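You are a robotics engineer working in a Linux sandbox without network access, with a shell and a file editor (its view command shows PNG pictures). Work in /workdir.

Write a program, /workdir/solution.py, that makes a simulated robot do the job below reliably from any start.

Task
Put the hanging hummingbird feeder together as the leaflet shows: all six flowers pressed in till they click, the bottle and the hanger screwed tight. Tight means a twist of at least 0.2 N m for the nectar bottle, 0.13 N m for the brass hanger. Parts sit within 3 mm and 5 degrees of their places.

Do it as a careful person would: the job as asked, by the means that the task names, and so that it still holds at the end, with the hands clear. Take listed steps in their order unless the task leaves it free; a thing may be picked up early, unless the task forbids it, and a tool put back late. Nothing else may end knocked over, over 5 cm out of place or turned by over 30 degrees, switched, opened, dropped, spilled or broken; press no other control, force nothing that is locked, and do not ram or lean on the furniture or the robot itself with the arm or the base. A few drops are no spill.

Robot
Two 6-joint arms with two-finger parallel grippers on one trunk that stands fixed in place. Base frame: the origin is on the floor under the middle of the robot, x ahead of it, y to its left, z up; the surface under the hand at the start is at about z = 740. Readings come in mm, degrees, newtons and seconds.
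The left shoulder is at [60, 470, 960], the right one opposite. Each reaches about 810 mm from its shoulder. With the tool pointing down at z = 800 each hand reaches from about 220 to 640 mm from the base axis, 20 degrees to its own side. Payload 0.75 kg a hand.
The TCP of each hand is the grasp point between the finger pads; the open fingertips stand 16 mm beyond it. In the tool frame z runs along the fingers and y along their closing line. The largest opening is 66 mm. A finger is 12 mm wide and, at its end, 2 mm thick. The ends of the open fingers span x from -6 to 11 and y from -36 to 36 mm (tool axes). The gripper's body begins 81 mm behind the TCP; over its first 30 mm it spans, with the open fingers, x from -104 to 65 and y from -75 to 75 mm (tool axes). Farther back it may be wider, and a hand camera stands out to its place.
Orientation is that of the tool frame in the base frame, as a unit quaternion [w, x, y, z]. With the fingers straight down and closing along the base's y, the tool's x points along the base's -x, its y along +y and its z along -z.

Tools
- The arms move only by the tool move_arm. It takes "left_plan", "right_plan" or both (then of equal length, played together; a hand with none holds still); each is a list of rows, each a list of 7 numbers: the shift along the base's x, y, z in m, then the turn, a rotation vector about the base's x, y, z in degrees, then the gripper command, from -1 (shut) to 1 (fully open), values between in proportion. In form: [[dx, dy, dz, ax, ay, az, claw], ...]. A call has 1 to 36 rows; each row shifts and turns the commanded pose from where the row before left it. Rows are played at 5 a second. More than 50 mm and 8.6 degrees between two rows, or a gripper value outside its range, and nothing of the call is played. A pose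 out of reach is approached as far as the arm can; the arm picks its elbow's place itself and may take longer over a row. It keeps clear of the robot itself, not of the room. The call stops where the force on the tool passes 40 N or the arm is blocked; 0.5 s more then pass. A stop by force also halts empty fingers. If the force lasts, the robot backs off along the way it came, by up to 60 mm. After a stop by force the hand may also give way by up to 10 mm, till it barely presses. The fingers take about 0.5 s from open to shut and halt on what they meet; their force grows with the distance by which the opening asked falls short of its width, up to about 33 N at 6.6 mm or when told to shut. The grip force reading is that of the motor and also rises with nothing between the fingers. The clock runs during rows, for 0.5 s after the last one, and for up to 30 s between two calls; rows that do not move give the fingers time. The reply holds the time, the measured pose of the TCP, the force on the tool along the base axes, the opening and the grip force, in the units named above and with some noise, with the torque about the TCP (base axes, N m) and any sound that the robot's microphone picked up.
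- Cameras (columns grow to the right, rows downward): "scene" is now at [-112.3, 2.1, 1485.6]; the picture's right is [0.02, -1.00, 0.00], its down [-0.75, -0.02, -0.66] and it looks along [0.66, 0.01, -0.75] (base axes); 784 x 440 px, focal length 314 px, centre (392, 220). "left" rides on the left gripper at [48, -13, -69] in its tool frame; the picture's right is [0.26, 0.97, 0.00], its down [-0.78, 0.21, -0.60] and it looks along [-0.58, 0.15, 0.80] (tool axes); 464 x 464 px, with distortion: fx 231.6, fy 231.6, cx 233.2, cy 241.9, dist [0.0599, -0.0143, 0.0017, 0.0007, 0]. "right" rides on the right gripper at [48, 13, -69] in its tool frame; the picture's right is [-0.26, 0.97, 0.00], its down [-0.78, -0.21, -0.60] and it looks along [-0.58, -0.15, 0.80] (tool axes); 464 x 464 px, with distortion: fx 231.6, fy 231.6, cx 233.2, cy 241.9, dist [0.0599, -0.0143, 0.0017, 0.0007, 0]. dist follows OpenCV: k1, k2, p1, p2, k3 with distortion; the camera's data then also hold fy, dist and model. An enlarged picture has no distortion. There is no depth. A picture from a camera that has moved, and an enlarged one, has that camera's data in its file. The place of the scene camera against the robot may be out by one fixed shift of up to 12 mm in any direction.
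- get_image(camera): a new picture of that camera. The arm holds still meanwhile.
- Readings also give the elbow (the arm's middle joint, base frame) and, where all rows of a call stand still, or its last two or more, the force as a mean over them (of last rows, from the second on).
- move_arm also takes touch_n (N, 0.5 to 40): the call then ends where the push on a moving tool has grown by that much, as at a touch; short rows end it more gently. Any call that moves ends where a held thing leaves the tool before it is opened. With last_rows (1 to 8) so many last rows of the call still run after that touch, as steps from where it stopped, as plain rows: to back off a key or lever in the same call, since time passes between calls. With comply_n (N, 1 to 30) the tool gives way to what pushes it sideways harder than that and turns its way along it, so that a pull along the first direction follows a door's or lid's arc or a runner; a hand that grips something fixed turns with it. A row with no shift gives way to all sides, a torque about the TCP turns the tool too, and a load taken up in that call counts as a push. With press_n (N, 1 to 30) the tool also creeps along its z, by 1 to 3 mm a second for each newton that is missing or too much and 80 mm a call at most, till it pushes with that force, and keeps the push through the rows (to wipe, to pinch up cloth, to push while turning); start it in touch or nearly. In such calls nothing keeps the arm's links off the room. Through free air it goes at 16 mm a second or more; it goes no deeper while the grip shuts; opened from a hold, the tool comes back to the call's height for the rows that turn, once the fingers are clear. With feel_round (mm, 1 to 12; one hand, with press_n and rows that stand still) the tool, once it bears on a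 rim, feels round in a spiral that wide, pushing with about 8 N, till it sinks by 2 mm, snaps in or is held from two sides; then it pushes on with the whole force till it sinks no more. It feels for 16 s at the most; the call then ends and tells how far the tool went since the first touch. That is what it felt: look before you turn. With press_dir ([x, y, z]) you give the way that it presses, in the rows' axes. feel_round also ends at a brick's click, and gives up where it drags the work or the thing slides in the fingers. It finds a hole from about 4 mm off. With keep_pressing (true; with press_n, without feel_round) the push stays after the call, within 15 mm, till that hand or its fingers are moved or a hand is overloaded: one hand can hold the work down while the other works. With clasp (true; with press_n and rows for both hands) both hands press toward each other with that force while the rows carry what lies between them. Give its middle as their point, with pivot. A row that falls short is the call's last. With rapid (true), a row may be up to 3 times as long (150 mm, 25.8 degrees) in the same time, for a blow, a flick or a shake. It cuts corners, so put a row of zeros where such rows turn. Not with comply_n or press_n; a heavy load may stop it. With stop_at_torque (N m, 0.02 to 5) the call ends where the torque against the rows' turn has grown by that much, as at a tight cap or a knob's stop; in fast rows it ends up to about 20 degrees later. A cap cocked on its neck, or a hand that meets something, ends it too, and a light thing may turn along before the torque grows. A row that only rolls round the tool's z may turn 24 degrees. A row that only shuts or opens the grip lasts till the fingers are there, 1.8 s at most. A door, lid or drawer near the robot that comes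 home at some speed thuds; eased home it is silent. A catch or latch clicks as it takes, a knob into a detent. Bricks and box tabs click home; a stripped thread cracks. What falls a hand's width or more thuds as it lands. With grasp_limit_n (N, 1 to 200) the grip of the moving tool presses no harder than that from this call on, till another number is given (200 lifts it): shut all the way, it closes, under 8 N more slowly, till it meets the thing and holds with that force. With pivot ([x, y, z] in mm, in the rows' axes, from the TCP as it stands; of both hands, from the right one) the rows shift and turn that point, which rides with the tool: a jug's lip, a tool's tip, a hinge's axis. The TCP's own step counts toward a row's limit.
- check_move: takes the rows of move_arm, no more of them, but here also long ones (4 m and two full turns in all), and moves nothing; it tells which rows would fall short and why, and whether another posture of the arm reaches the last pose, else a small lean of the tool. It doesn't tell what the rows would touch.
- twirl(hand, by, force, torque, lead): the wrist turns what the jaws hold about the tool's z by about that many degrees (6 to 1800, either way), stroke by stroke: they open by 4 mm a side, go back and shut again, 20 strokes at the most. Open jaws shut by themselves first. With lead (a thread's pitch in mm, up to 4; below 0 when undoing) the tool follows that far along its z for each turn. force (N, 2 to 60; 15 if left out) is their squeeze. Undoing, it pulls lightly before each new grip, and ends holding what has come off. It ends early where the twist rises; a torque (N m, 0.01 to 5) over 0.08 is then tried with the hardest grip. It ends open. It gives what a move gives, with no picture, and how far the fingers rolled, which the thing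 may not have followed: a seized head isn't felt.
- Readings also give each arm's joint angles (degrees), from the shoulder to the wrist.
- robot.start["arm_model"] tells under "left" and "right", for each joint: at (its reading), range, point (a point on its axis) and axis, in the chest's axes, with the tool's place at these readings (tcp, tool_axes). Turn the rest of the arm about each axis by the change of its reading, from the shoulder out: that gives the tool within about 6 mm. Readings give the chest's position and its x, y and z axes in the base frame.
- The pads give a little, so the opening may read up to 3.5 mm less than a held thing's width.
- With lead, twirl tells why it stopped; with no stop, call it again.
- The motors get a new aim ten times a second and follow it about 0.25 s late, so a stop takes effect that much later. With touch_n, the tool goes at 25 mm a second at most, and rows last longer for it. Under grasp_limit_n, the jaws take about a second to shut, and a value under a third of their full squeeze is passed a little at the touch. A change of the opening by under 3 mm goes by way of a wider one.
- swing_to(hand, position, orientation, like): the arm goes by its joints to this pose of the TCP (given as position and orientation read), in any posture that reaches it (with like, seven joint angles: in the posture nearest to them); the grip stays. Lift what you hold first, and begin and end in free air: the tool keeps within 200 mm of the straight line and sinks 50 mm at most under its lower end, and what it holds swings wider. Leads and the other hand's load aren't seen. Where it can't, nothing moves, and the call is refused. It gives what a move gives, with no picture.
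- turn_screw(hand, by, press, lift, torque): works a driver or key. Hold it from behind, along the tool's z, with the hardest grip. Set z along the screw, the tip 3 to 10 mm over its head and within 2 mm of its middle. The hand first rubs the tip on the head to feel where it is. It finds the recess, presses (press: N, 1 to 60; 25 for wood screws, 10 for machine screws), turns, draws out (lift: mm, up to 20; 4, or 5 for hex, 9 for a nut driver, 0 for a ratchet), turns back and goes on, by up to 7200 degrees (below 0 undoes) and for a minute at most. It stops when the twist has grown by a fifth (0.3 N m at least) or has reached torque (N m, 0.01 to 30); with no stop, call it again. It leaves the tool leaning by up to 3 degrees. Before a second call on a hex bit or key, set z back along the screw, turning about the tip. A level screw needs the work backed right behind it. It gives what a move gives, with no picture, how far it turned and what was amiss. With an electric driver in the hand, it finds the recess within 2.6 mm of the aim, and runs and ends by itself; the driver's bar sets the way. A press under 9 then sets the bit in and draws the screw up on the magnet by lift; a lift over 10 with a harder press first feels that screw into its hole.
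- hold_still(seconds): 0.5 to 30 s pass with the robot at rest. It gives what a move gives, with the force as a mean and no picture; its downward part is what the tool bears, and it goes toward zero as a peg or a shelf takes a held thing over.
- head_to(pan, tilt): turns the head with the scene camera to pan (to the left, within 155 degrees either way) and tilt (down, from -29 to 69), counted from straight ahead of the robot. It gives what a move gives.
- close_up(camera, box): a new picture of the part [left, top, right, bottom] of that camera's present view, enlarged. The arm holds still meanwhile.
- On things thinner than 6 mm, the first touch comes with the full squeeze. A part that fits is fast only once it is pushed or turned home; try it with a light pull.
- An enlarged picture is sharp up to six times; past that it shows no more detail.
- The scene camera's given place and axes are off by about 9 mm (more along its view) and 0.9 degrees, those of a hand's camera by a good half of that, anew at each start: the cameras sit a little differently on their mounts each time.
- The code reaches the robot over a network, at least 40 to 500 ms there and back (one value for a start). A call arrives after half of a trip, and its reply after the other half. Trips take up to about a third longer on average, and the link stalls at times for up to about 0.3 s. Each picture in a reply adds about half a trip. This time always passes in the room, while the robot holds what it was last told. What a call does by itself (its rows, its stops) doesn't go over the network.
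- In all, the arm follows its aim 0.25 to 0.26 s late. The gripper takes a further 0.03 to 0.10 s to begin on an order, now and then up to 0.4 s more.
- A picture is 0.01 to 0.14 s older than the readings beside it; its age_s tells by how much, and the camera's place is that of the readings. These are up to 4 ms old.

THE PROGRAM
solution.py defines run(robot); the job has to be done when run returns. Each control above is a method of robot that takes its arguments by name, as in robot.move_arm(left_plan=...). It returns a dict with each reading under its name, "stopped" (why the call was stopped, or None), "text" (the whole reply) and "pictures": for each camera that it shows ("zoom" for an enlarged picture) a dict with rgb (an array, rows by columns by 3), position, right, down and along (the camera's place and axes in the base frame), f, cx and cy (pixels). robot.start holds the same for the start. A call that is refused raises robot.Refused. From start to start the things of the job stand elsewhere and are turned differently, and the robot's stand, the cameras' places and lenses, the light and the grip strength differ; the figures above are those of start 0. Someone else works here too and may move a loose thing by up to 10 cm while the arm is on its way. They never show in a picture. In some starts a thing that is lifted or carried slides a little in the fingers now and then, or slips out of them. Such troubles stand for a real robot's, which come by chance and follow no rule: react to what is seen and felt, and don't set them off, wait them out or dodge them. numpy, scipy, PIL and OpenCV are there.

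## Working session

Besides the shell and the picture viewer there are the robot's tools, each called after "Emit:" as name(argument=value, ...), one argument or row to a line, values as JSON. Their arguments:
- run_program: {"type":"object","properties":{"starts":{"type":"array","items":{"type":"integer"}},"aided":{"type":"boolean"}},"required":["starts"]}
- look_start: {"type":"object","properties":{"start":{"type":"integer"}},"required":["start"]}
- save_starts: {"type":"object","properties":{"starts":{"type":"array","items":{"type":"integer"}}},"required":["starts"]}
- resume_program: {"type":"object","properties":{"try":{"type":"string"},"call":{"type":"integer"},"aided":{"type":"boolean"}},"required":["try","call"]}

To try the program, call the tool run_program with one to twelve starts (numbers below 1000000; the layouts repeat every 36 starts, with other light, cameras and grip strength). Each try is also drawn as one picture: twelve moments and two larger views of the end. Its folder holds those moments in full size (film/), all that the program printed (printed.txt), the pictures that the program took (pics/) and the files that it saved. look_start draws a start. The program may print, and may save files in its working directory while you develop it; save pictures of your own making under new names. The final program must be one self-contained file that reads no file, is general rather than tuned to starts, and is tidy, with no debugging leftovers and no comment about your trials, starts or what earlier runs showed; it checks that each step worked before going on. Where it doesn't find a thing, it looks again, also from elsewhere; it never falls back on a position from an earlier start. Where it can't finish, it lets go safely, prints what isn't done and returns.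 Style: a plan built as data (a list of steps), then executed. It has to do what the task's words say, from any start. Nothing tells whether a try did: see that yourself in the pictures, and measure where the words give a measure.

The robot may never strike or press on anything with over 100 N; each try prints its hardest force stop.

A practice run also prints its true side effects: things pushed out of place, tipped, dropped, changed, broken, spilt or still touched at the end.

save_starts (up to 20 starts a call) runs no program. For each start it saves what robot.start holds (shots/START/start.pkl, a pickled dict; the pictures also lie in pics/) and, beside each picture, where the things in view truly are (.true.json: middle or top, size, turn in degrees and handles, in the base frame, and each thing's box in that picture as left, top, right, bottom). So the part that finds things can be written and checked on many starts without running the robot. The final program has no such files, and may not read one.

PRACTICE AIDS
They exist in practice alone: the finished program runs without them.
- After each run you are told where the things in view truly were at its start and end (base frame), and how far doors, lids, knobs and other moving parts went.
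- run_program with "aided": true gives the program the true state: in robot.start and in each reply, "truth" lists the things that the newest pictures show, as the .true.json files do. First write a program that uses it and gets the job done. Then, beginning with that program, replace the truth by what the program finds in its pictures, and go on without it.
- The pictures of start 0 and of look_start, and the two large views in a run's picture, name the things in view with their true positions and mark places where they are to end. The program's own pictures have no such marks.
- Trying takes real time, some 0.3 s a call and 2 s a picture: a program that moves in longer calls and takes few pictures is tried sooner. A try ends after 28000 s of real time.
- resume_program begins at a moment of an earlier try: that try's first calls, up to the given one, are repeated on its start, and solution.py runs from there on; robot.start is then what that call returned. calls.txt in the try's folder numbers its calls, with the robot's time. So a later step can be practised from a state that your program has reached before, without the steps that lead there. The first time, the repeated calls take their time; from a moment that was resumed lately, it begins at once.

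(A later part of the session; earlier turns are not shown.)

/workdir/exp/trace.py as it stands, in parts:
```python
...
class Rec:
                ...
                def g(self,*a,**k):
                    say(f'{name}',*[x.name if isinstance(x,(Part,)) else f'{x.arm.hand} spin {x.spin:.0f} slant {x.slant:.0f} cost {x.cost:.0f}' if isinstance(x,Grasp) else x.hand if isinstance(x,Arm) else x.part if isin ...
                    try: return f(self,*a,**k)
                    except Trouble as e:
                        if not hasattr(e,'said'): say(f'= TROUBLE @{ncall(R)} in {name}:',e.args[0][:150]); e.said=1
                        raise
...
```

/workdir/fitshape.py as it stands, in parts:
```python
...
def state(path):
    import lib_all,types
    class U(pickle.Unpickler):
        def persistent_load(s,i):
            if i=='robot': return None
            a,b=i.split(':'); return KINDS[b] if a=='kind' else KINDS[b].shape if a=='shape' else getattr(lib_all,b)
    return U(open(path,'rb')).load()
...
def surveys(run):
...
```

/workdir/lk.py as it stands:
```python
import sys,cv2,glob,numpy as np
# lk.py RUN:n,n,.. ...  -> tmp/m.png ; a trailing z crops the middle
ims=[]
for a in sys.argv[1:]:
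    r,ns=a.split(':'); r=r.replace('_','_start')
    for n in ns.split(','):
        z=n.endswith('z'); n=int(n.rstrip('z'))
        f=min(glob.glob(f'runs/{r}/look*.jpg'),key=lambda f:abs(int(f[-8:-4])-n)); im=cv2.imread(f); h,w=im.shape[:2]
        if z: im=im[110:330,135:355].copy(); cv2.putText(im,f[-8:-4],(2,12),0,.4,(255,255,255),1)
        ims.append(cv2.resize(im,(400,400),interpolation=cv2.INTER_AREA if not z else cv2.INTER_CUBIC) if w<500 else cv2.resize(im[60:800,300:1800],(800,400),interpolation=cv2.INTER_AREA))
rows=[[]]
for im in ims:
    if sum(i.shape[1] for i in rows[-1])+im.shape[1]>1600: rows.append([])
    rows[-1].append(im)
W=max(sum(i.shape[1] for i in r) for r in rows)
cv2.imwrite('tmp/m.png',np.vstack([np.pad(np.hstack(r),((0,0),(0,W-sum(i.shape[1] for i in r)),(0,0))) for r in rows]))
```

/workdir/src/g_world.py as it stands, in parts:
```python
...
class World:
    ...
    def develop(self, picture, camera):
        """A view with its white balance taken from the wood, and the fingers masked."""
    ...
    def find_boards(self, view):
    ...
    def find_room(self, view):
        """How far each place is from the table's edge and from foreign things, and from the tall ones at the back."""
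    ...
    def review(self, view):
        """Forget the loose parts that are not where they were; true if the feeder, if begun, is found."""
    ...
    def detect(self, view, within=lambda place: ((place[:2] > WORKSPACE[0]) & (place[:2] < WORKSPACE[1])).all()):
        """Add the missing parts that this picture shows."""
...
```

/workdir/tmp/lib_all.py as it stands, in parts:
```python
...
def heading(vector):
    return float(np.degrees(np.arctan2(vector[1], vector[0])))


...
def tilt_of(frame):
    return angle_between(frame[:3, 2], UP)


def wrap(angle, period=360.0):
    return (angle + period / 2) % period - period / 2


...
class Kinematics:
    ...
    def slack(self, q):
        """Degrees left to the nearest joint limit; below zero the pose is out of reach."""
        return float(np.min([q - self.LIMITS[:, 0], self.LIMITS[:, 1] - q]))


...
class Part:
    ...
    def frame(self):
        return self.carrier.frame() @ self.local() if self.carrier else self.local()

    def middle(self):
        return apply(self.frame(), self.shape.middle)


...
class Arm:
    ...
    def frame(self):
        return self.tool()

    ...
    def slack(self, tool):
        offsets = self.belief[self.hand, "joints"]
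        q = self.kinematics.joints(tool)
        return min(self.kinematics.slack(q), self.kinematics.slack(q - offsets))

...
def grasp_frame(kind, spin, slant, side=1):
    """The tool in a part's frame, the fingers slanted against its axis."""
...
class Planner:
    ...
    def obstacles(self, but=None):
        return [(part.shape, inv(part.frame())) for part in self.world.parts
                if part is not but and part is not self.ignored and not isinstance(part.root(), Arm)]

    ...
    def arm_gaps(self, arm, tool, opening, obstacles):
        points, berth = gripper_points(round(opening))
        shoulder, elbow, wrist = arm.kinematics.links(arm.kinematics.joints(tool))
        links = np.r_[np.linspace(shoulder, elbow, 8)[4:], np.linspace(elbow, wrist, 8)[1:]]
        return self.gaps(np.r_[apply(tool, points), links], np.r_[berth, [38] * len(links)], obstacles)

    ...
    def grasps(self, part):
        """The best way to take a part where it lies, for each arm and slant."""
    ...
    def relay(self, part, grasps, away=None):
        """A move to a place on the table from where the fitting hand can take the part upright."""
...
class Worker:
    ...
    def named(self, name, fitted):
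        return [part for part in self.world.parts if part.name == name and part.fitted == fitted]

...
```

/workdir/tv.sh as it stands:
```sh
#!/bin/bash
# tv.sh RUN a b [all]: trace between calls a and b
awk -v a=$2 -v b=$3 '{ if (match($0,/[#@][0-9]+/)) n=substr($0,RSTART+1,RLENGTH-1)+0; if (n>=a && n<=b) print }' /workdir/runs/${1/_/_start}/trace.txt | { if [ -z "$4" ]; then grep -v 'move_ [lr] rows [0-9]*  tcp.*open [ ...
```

```bash
cd /workdir && W=130 ./tv.sh 028_6 57 64 all | tail -12; echo; W=130 ./tv.sh 028_0 168 300 | grep -v '^look.* l\? *$' | grep -v '^#.*{p: 1}\|^let_go\|^recover\|^survey\|^CHECK' | awk '!/^rin \[/' | head -90
```

```text
cov [0.7,1,0.8] tilt 1.3/0
lower_in cover @60
hover cover @60
#61 l rows 11 tcp [338.7,182.7,854.7] F [3,-2,-2] T 0.00 open 43.8 
look#62 l RIN BOT COV* MOA HAN FLO FLO FLO FLO
rin [2.2,0.2,0.4] tilt 0.0/0 | bot [0.6,-0.2,-1.5] tilt 0.5/0 | cov [0.5,0.6,2.3] tilt 1.1/0
#63 l rows 4 tcp [334.7,188.8,826.5] F [-1,1,-1] T -0.00 open 0.0 stopped in row 4: the held thing left the tool
= TROUBLE @63 in hover: the left arm was stopped in row 4 (left hand): the held thing left the tool; the commanded pose is now the
recover @63
let_go @63
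put_away cover @63
#64 l rows 2 tcp [335.2,188.6,827.5] F [-2,2,-1] T 0.01 open 12.0 

look#173 r RIN BOT flo*
bot [1.7,-3.1,-0.5] tilt 0.3/0 | flo [1.7,-2.7,-0.4] tilt 0.5/0
set_down flower @173
look#175 r FLO*
flo [2.3,-2,0.9] tilt 0.6/3
release flower @177
look#180 r RIN FLO
flo [2.7,-0.7,0.1] tilt 0.0/0
pick flower left spin 336 slant 0 cost 1 @180
look#183 l RIN BOT COV MOA HAN FLO FLO
flo [4.2,-1.8,0.2] tilt 0.0/0
look#185 l RIN BOT MOA HAN flo FLO
flo [-3.7,-56.9,-1.8] tilt 0.0/90
= TROUBLE @185 in pick: the flower is not where it was
look#198 s RIN BOT bas COV MOA HAN FLO FLO FLO FLO FLO
click_in flower @198
pick flower left spin 140 slant -11 cost 44 @198
look#200 l RIN BOT COV FLO FLO
look#202 l RIN BOT FLO
look#208 l RIN COV moa HAN FLO*
hover flower @208
look#211 l RIN COV FLO*
look#213 l RIN COV FLO*
look#215 l RIN COV FLO*
#216 l rows 16 {p: 10, feel: 3} tcp [447.7,159.1,803.2] F [5,-2,12] T -0.02 open 20.9 the left went: [2.3, -1.7, -1.4]
look#218 l RIN FLO*
height 7.6 entry 10.5 true r44z784t47
hover flower @219
look#221 l RIN COV FLO FLO*
look#223 l RIN COV FLO*
look#226 l RIN COV FLO*
#227 l rows 16 {p: 10, feel: 3} tcp [445.8,163.9,801.8] F [6,-3,10] T -0.03 open 20.9 the left went: [0.4, -0.1, -0.7]
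look#229 l RIN COV FLO*
height 6.4 entry 10.5 true r41z783t50
release flower cover @229
poke flower left @231
look#232 l RIN COV FLO FLO
#238 l rows 10 {p: 12} tcp [442.4,162.9,813] F [-1,5,13] T 0.01 open 0.0 
#239 l rows 10 {p: 22} tcp [446.3,159.8,813.2] F [-0,4,23] T -0.01 open 0.0 
confirm flower left @241
look#242 l RIN COV FLO FLO FLO
height 4.6 entry 10.5 true r40z784t50
= TROUBLE @242 in confirm: the flower does not sit in its place
look#255 s RIN BOT COV MOA HAN FLO FLO FLO FLO FLO FLO
click_in flower @255
pick flower left spin 348 slant 0 cost 2 @255
look#257 l RIN BOT COV FLO FLO flo
= TROUBLE @257 in pick: the flower is not where it was
look#270 s RIN BOT COV MOA HAN FLO FLO FLO FLO FLO FLO
click_in flower @270
pick flower left spin 348 slant 0 cost 3 @270
look#272 l RIN BOT COV FLO FLO FLO flo
look#274 l RIN COV FLO flo
= TROUBLE @274 in pick: the flower is not where it was
look#287 s RIN BOT COV MOA HAN FLO FLO FLO FLO FLO FLO
click_in flower @287
pick flower left spin 12 slant 0 cost 11 @287
look#289 l RIN BOT COV MOA FLO FLO FLO flo
look#291 l RIN BOT COV MOA HAN FLO flo FLO flo
= TROUBLE @295 in pick: the fingers missed the flower
= flower FAILED 161-295 r45z776t0 r45z776t0
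= left ['flower', 'flower', 'flower', 'flower', 'bottle', 'moat', 'hanger']
```

```bash
cd /workdir && python3 lk.py 028_0:185,200z,202z,208z,215z,232z,257z,274z
```

```text
(no output)
```

View /workdir/tmp/m.png

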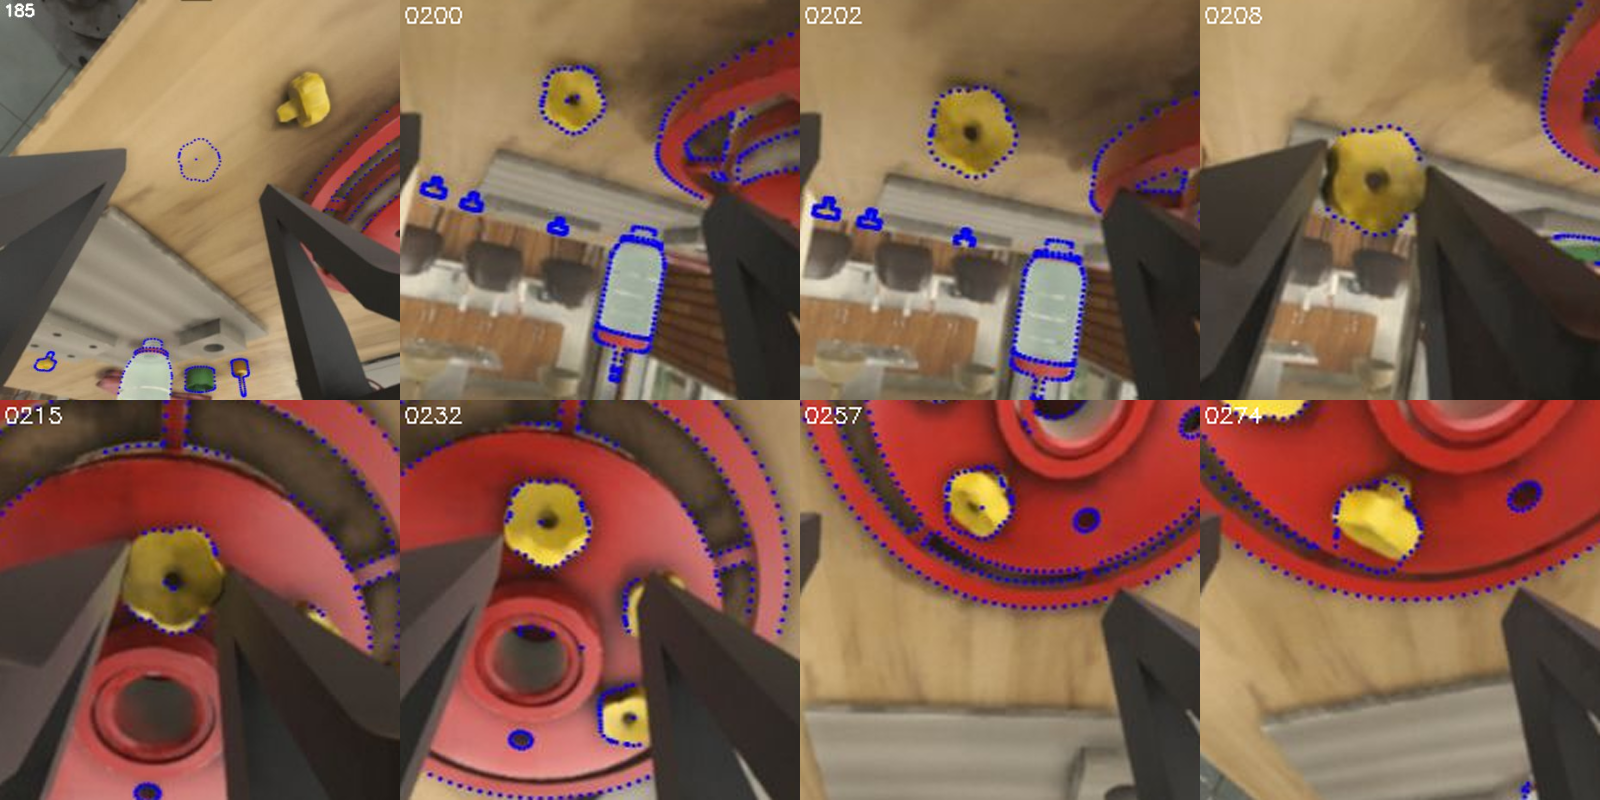

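```bash
cd /workdir && W=100 ./tv.sh 028_6 52 61 all | grep -v ^look | cut -c1-90; echo; W=110 ./tv.sh 028_2 160 252 | grep '^pick\|^set_down\|TROUBLE\|^flo' | cut -c1-95; W=110 ./tv.sh 028_8 150 175 | grep '^pick\|^set_down\|TROUBLE\|^flo' | cut -c1-95; echo; W=140 ./tv.sh 028_2 688 696
```

```text
cov [1.2,1.2,0.9] tilt 0.3/0
#53 l rows 5 tcp [314,-13.5,801.7] F [1,-1,1] T -0.03 open 66.0 
cov [1,1.3,0.9] tilt 0.3/0
#55 l rows 2 tcp [314.3,-13.1,800.8] F [2,-1,2] T 0.00 open 58.0 
#56 l rows 3 tcp [314.8,-12.5,787.1] F [-1,0,2] T 0.00 open 58.0 
#57 l rows 3 tcp [315.2,-12.4,774.6] F [-0,-1,2] T -0.03 open 58.0 
#58 l rows 2 tcp [315.3,-12.2,774.4] F [-1,1,5] T 0.02 open 43.9 
#59 l rows 5 tcp [316,-12.8,810.7] F [-0,1,-2] T -0.00 open 43.9 
cov [0.7,1,0.8] tilt 1.3/0
lower_in cover @60
hover cover @60
#61 l rows 11 tcp [338.7,182.7,854.7] F [3,-2,-2] T 0.00 open 43.8 

pick flower right spin 336 slant 24 cost 10 @170
flo [3.3,2.6,0.3] tilt 0.1/0
flo [85.3,-35.4,1.3] tilt 0.1/46
= TROUBLE @175 in pick: the flower is not where it was
pick flower right spin 60 slant 12 cost 5 @188
flo [-1.6,3.8,1] tilt 0.1/46
flo [2.5,1.7,0.2] tilt 0.0/0 | flo [-1.7,3.8,1] tilt 0.1/46
= TROUBLE @196 in pick: the fingers missed the flower
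pick flower right spin -72 slant 25 cost 11 @209
flo [2.7,2,0.2] tilt 0.1/0 | flo [4.1,4.8,-0.1] tilt 49.3/46
flo [2.6,1.9,0.2] tilt 0.1/0 | flo [3.6,4.5,0.2] tilt 48.5/46
= TROUBLE @218 in pick: the fingers missed the flower
pick flower right spin -81 slant 49 cost 45 @232
flo [2.2,2.2,-0] tilt 87.0/90
flo [2.5,2,0.2] tilt 0.1/0 | flo [2,2.4,-1.8] tilt 86.2/90
set_down flower @244
flo [-0.1,3.6,-1.6] tilt 1.4/4
flo [4.8,12,0] tilt 0.0/0
= TROUBLE @251 in set_down: the flower is not where it was
pick flower right spin 336 slant 12 cost 9 @163
flo [-5.4,-5.2,8.1] tilt 0.1/0
flo [-5.4,-5.3,8] tilt 0.1/0
= TROUBLE @174 in pick: the fingers missed the flower

#688 l rows 3 {p: 7.5} tcp [492.9,280.1,941.4] F [4,-1,6] T 0.06 open 24.5 
twist 8 0.06 rel 71/26
#689 l rows 4 {p: 3} tcp [492.4,280.4,940.9] F [5,-1,4] T 0.41 open 24.5 
twist 3 0.41 rel 71/13
#690 l rows 4 {p: 7.5} tcp [492.4,280.6,940.6] F [4,-1,8] T 0.20 open 24.2 
#691 l rows 3 {p: 7.5} tcp [491.5,280.7,940.4] F [5,-2,6] T 0.26 open 25.1 
twist 8 0.26 rel 71/12
height -2.3 entry 12.5 true r0z947t0
#692 l rows 4 {p: 1} tcp [491.4,280.7,940.5] F [3,-2,-2] T 0.19 open 25.1 
release hanger bottle @692
after rel 71/12
confirm hanger left @694
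look#695 l RIN BOT MOA han
bot [-1.3,2.6,-0] tilt 0.1/0 | moa [-0.8,2.2,1.4] tilt 0.1/0 | han [-1.2,2.7,0.2] tilt 0.1/0
height 0.4 entry 12.5 true r0z947t0
= TROUBLE @695 in confirm: the hanger does not sit in its place
recover @695
let_go @695
```

```bash
cd /workdir && W=120 ./tv.sh 028_3 421 515 | grep -v '^rin\|^#\|let_go\|recover' | head -40; python3 lk.py 028_3:442,484 028_2:695z
```

```text
look#423 l RIN MOA*
moa [-5.1,4.2,-1.4] tilt 4.9/5
look#427 l RIN MOA*
moa [-5.2,4,-0.6] tilt 0.2/1
look#429 l RIN MOA*
moa [-6.1,4.2,-0.8] tilt 0.1/1
height -2.6 entry 37.5 true r1z913t0
look#431 l RIN BOT MOA*
height -3.4 entry 37.5 true r1z913t0
release moat bottle @432
confirm moat left @434
look#435 l RIN BOT MOA
bot [-5,3.5,0.4] tilt 0.0/0 | moa [-4.8,4.3,0.1] tilt 0.3/0
height -1.7 entry 37.5 true r0z913t0
= moat ok 406-435 r0z913t0
CHECKPOINT 435 hanger
screw_on hanger @435
survey @435
look#444 s RIN BOT bas COV MOA
= TROUBLE @444 in screw_on: the hanger is out of reach
survey @446
look#454 s RIN BOT bas COV MOA
screw_on hanger @454
= TROUBLE @454 in screw_on: the hanger is out of reach
survey @456
look#464 s RIN BOT bas COV MOA
screw_on hanger @464
survey @464
look#472 s RIN BOT bas COV MOA FLO flo flo flo
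look#474 l RIN BOT FLO FLO FLO
= TROUBLE @474 in screw_on: the hanger is out of reach
survey @478
look#487 s RIN BOT bas COV MOA flo flo flo flo
screw_on hanger @487
= TROUBLE @487 in screw_on: the hanger is out of reach
survey @489
look#497 s RIN BOT bas COV MOA flo flo FLO flo
screw_on hanger @497
survey @497
look#505 s RIN BOT bas COV MOA flo flo flo flo FLO
```

View /workdir/tmp/m.png

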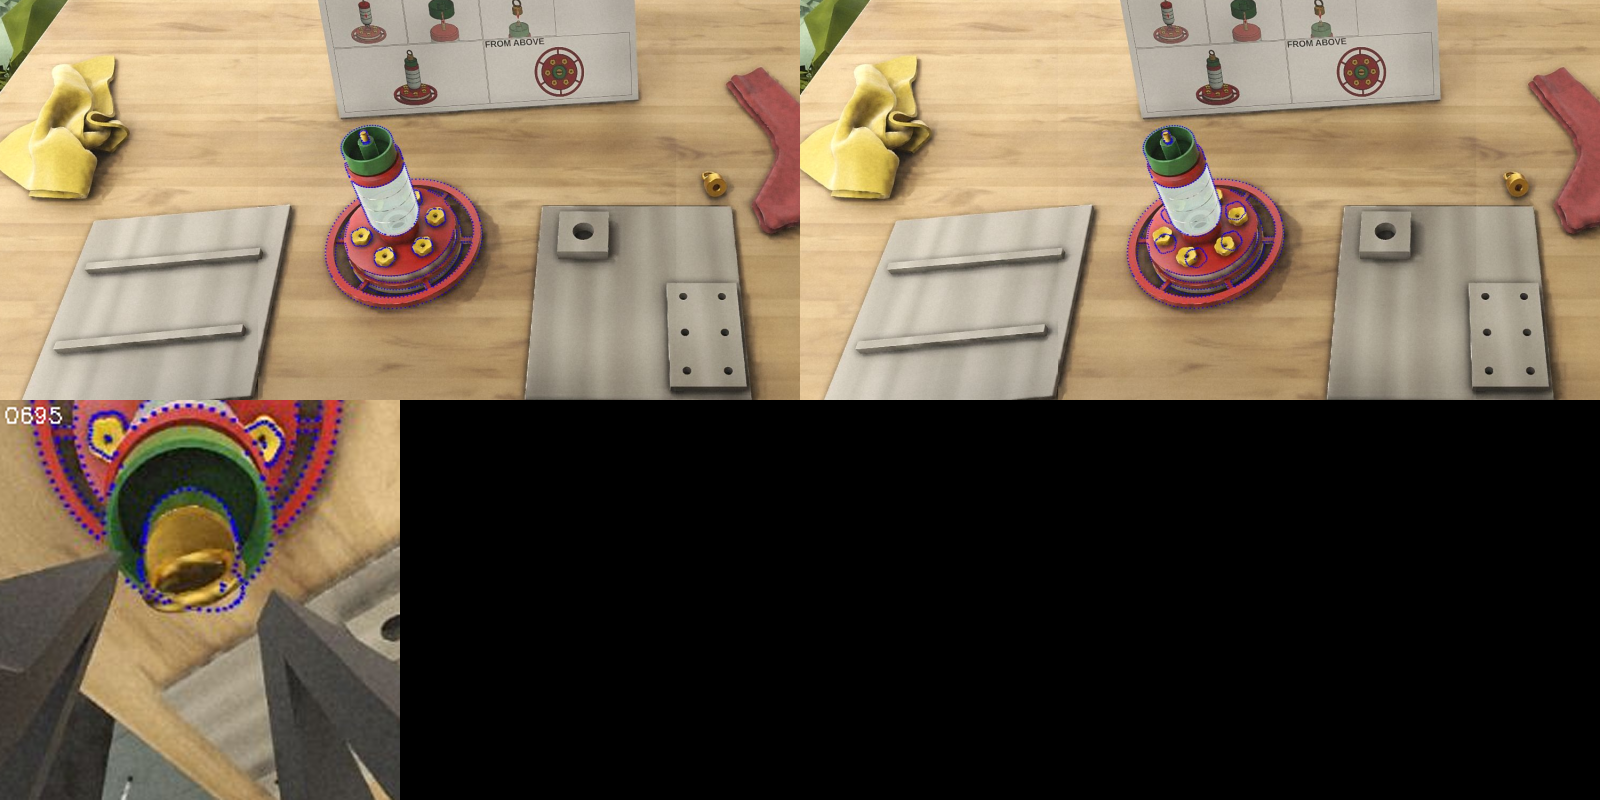

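```bash
cd /workdir && cat > t19.py <<'EOF'
from fitshape import *
run,call,name,k=sys.argv[1].replace('_','_start'),sys.argv[2],sys.argv[3],int(sys.argv[4])
w,n=state(f'runs/{run}/state{call}.pkl'); W=w.world; P=w.planner
if k>=0:
    v=W.develop(list(surveys(run))[k],'scene'); W.find_boards(v); W.review(v); W.detect(v); W.find_room(v)
p=w.named(name,False)[0]; print(p.middle(),tilt_of(p.frame()),p.frame()[:3,2],P.site,P.fitter.hand)
G=P.grasps(p); print([(g.arm.hand[0],round(g.slant),round(g.cost)) for g in G])
up=p.frame()[2,:3]; tilt=tilt_of(p.frame())
for a in w.arms:
  for spin,slope in [(heading(-up), tilt), (heading(up), -tilt)]:
    o=[]
    for lean in P.TILTS[:13]:
        t=p.frame()@grasp_frame(p.kind,spin,wrap(slope+lean)); g=P.arm_gaps(a,t,p.kind.width+7,P.obstacles())
        if a.slack(t)>0: o.append(f'{wrap(slope+lean):.0f}:{a.slack(t):.0f}/{g.min():.0f}#{g.argmin()}')
    print(a.hand,*o)
print(P.relay(p,G).cost)
EOF
python3 t19.py 028_3 435 hanger 1
```

```text
[525.18 -98.64 749.58] 112.33261026404291 [ 0.91  0.15 -0.38] [425.34 282.06 740.05] left
[('r', -136, 10), ('r', 124, 12), ('r', 136, 12), ('r', -124, 12), ('r', -146, 13), ('r', 146, 16), ('r', -151, 18), ('r', 151, 19), ('r', 156, 21), ('r', 161, 21), ('r', 112, 31), ('r', -112, 33), ('r', 166, 44), ('r', -156, 58)]
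left
left
right 112:5/4#9 124:15/4#9 136:20/4#9 146:20/4#9 151:18/4#9 156:19/4#9 161:21/4#9
right -112:5/4#9 -124:15/4#9 -136:20/4#9 -146:20/4#9 -151:18/4#9 -156:19/-7#3 -161:21/-19#3
inf
```

```bash
cd /workdir && W=100 ./tv.sh 028_2 212 219 all | grep '^#'; W=100 ./tv.sh 028_2 244 251 all | grep '^#'; grep -n 'look#' runs/028_start8/trace.txt | awk -F'look#' '{split($2,a," "); if (a[1]>160 && a[1]<190) print $2}' | cut -c1-70; python3 lk.py 028_2:213z,229,247z,251z 028_8:167,169z
```

```text
#213 r rows 5 tcp [391.1,-154.6,782.5] F [-2,-2,1] T -0.04 open 66.0 
#215 r rows 2 tcp [391.9,-154,782.2] F [-2,-3,0] T -0.02 open 34.1 
#216 r rows 3 tcp [396.9,-156.1,771.2] F [-2,-3,1] T 0.01 open 34.1 
#217 r rows 3 tcp [402.4,-156.3,763.8] F [-1,-2,2] T -0.02 open 34.1 
#218 r rows 2 tcp [403.8,-155.1,766.3] F [-2,-0,5] T -0.00 open 8.7 
#219 l rows 2 tcp [272.3,537.9,1105.5] F [0,-1,-0] T -0.01 open 66.0 
#245 r rows 29 tcp [362,77.1,799.9] F [4,3,-2] T 0.00 open 21.1 
#247 r rows 5 tcp [356.2,65.7,784] F [2,3,-3] T 0.06 open 21.1 
#248 r rows 5 tcp [355.2,66.1,776.3] F [-1,-2,2] T 0.03 open 21.1 
#249 r rows 2 tcp [354.8,66.4,776.3] F [-3,-3,2] T -0.01 open 31.9 
#250 r rows 5 tcp [349.6,42,794] F [2,3,-2] T 0.05 open 31.9 
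163 l RIN BOT COV MOA HAN flo FLO flo
166 r MOA FLO
168 r FLO
187 s RIN BOT bas COV MOA HAN FLO FLO FLO FLO FLO
189 r MOA FLO
```

View /workdir/tmp/m.png

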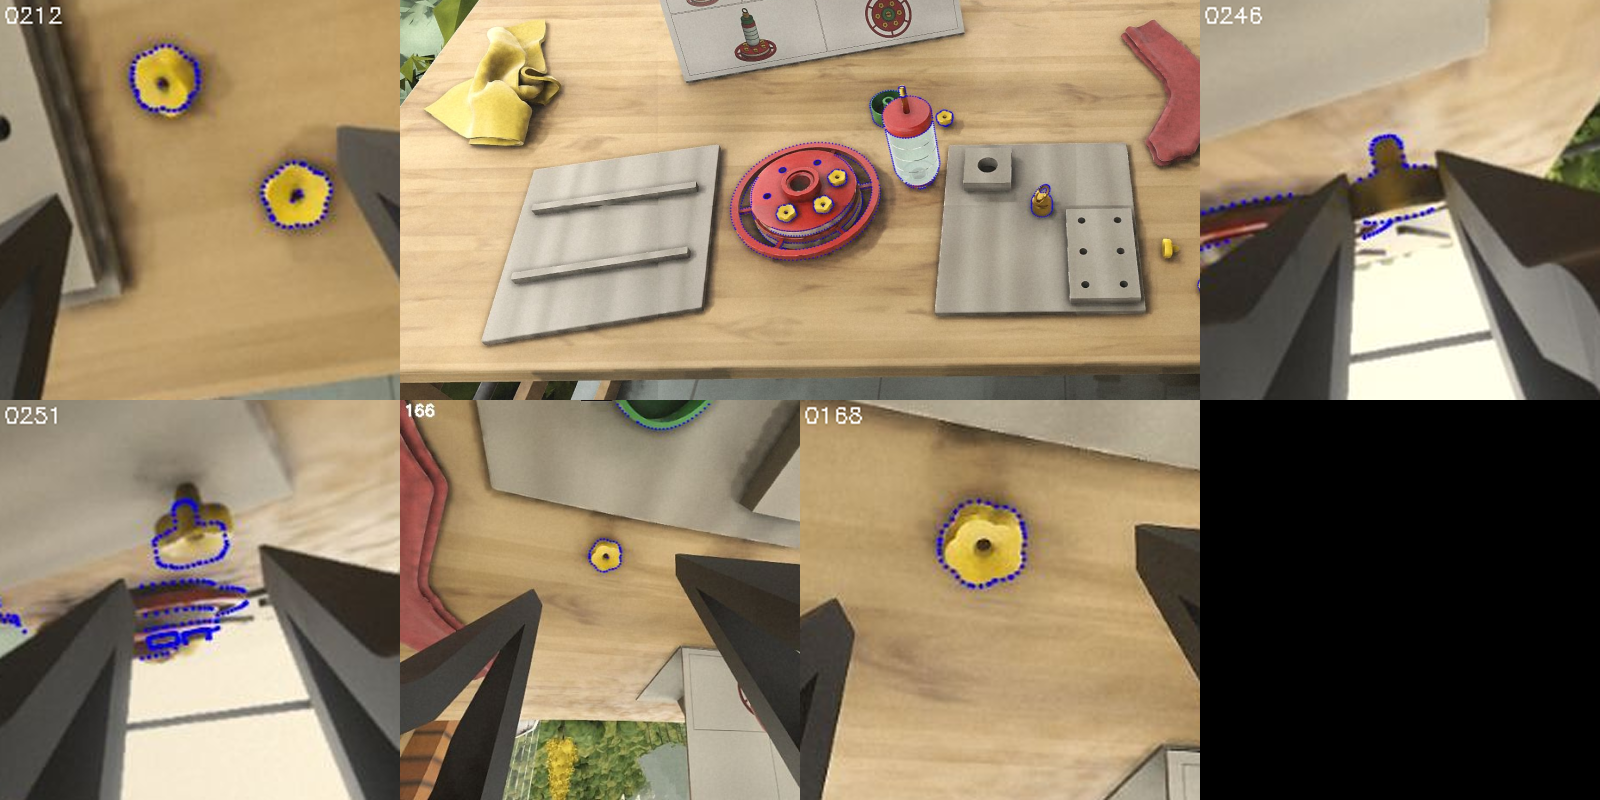

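```bash
cd /workdir && wc -l src/*.py && cat src/i_skills.py
```

```text
  146 src/a_geom.py
  104 src/b_shape.py
   61 src/c_parts.py
  246 src/d_view.py
  104 src/e_belief.py
  143 src/f_arm.py
  397 src/g_world.py
  291 src/h_plan.py
  220 src/i_skills.py
  292 src/j_job.py
 2004 total


# -------------------------------------------------------------------- skills

class Worker:
    """Looking, picking and putting down, each with its check."""

    STANDOFF = 75.0

    def __init__(self, robot):
        self.robot, self.world = robot, World(robot)
        self.planner, self.arms = Planner(self.world), list(self.world.arms.values())
        self.grasp = None

    def named(self, name, fitted):
        return [part for part in self.world.parts if part.name == name and part.fitted == fitted]

    def held(self, arm):
        return next((part for part in self.world.parts if part.carrier is arm), None)

    # moving

    def check(self, arm, stopped):
        if stopped:
            raise Trouble(f"the {arm.hand} arm was stopped: {stopped}")
        if (part := self.held(arm)) and not self.grips(arm, part):
            raise Trouble(f"the {part.name} has slipped out of the fingers")

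    def grips(self, arm, part):
        return -6 < arm.opening - part.kind.width < 4

    def travel(self, arm, goal):
        self.check(arm, arm.follow(self.planner.route(arm, goal), settle=1))

    def slide(self, arm, offset, step=12.0):
        self.check(arm, arm.follow(arm.line(arm.tool(), shifted(arm.tool(), offset), step), settle=1))

    def approach(self, arm, goal, point=FINGERTIP, **options):
        self.check(arm, arm.reach(goal, point, **options))

    def park(self, arm):
        goal = pose((270, np.sign(arm.kinematics.shoulder[1]) * 540, 1090), pointing_down(0))
        if norm(arm.tool()[:3, 3] - goal[:3, 3]) > 60:
            self.travel(arm, goal)

    def make_way(self, arm):
        for other in self.arms:
            if other is not arm:
                self.park(other)

    # looking

    def look(self, arm, *needed):
        """Correct the belief by the hand's camera. One of the needed parts must show in it, unless all are hidden."""
        view, held = self.world.hand_view(arm), self.held(arm)
        if arm.opening > 30 and not held:
            self.world.find_fingers(arm, view)
        seen = self.world.observe(view)
        if held and not seen[held]:
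            seen[held] = self.world.seek(view, held, (2, 5))
        missed = [part for part in needed if seen[part] is False]
        if missed and not any(map(seen.get, needed)) and not any(self.world.seek(view, part, (2, 5)) for part in missed):
            raise Trouble(f"the {missed[0].name} is not where it was", missed[0])
        return seen

    def survey(self):
        """Look over the whole table with both arms out of the way; false if the feeder is not to be seen."""
        for arm in self.arms:
            self.park(arm)
        self.robot.head_to(pan=0, tilt=52)
        view, first = self.world.scene_view(), not self.world.parts
        self.world.find_boards(view)
        found = self.world.review(view)
        self.world.detect(view)
        if first:
            for arm in self.arms:
                self.calibrate(arm)
            self.world.find_boards(view)
        self.world.find_room(view)
        return found

    def calibrate(self, arm):
        """Look at the large parts from a few postures, which shows how far the readings are off."""
        shoulder = arm.kinematics.shoulder * (1, 1, 0)
        offsets = [part.middle() * (1, 1, 0) - shoulder for part in self.world.parts if part.shape.extent > 50]
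        offsets = sorted(offsets, key=norm)[:2]
        self.make_way(arm)
        for offset, roll, height in zip(offsets[::-1] * 2, (45, 0, -45), (1060, 1020, 1000)):
            spot = shoulder + unit(offset) * np.clip(norm(offset) - 30, 280, 500) + UP * height
            self.travel(arm, pose(spot, pointing_down(heading(offset) + roll)))
            self.look(arm)

    def search(self, name):
        """The loose parts of a kind; if none is known, look again, and then from elsewhere."""
        if not self.named(name, False):
            self.survey()
        for arm, bearing, roll in itertools.product(self.arms, (-50, -20, 15), (0, 100)):
            if self.named(name, False):
                break
            bearing *= np.sign(arm.kinematics.shoulder[1])
            self.make_way(arm)
            spot = arm.kinematics.shoulder + about_z(bearing) @ (500, 0, 50)
            self.travel(arm, pose(spot, pointing_down(bearing + roll * np.sign(bearing))))
            view = self.world.hand_view(arm)
            self.world.observe(view)
            self.world.detect(view)
        if not self.named(name, False):
            raise Trouble(f"no loose {name} is to be seen")
        return self.named(name, False)

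    # picking and putting down

    def pick(self, part, grasp, standoff=STANDOFF):
        arm, self.grasp = grasp.arm, grasp

        def tool(back):
            return part.frame() @ grasp.frame @ pose(-UP * back)

        self.make_way(arm)
        arm.claw = WIDE_OPEN
        if standoff:
            self.travel(arm, tool(standoff))
            part.loosen(variance((1.5, 1.5, 0.2), (0.2, 0.2, 2)))
            self.look(arm, part)
        self.approach(arm, tool(part.kind.bite + 22), tolerance=2.5)
        self.look(arm, part)
        arm.grip(grasp.opening)
        self.approach(arm, tool(part.kind.bite + 8), tolerance=1.5)
        self.approach(arm, shifted(tool(0), UP * grasp.sunk), tolerance=1.3)
        if grasp.sunk:
            for opening in (part.kind.width + 6, part.kind.width + 2):
                arm.grip(opening)
                arm.press(2, 4)
        arm.grip(0)
        if not self.grips(arm, part):
            raise Trouble(f"the fingers missed the {part.name}", part)
        local = inv(arm.tool()) @ part.frame()
        pinch = apply(local, about_z(grasp.spin) @ (0, grasp.side * part.kind.grip[0], part.kind.grip[1]))
        doubt = swivel(variance((1.5, 0.7, 1.5), (2.5, 4, 6)), apply(local, part.shape.middle) - pinch)
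        part.put(arm.tool() @ shifted(local, (0, -pinch[1], 0)), doubt, arm)

    def lift(self, part):
        self.slide(part.carrier, 40 * UP)
        self.look(part.carrier)

    def bring(self, part, target, height, **options):
        """Hold a part at a height over its target pose."""
        goal = shifted(target, UP * height) @ inv(part.local())
        self.approach(part.carrier, goal, part.local()[:3, 3], **options)

    def release(self, part, carrier=None):
        """Let go and draw the fingers back."""
        arm = part.carrier
        part.put(part.frame(), variance(1.5, (2, 2, 4)), carrier)
        arm.grip(part.kind.width + 10)
        self.slide(arm, -arm.tool()[:3, 2] * (part.kind.bite + 30), 10)

    def set_down(self, part, frame):
        arm = part.carrier
        self.travel(arm, shifted(frame, UP * 30) @ inv(part.local()))
        part.loosen(variance(1.0, 2.0))
        self.look(arm)
        frame = self.world.lowered(part.shape, frame)
        self.bring(part, frame, 8, tolerance=4)
        self.slide(arm, -UP * (part.frame()[2, 3] - frame[2, 3] + 2), 3)
        self.release(part)
        rest = self.world.lowered(part.shape, pose(part.frame()[:3, 3], swing(part.frame()[:3, 2], UP) @ part.frame()[:3, :3]))
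        part.put(rest, self.world.rest_doubt(part.shape, rest, 3.0))
        self.look(arm, part)

    def carry_out(self, move):
        self.pick(move.part, move.grasp)
        self.lift(move.part)
        if move.stop is not None:
            self.set_down(move.part, move.stop)

    def fetch(self, name, goal):
        """Take a part so that it can go to its goal; set it down on the way, or move another, if need be."""
        for part in self.named(name, False):
            if part.carrier in self.arms:
                return part
        for _ in range(6):
            parts = sorted(self.search(name), key=lambda part: norm(part.middle() - goal.frame[:3, 3]))
            moves = itertools.chain((self.planner.move_toward(part, goal) for part in parts),
                                    (self.planner.unblock(part, goal) for part in parts))
            move = next((move for move in moves if move.part), None)
            if move is None:
                break
            self.carry_out(move)
            if move.stop is None:
                return move.part
        raise Trouble(f"the {name} is out of reach", *self.named(name, False))

    def let_go(self):
        """Set down what is held, open both hands and take them clear."""
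        for arm in self.arms:
            part = self.held(arm)
            if part and part.threaded:
                part.put(part.frame(), variance(3.0, 3.0), self.named("basin", True)[0])
            elif part:
                self.put_away(part)
            if arm.tool()[2, 3] < 1000:
                arm.grip(max(arm.claw, arm.opening + 12))
                arm.follow(arm.line(arm.tool(), arm.tool() @ pose(-45 * UP), 10), settle=1)
            arm.grip(WIDE_OPEN)

    def put_away(self, part):
        """Find a held part a place on the table, as gently as can still be done."""
        arm = part.carrier
        with contextlib.suppress(Trouble):
            self.check(arm, None)
            self.slide(arm, 25 * UP)
            self.look(arm)
            move = self.planner.relay(part, [self.grasp._replace(frame=inv(part.local()))])
            if move.part:
                self.set_down(part, move.stop)
        if part.carrier is arm:
            self.world.parts.remove(part)
            if arm.opening > 2:
                arm.press(2, 36)
```

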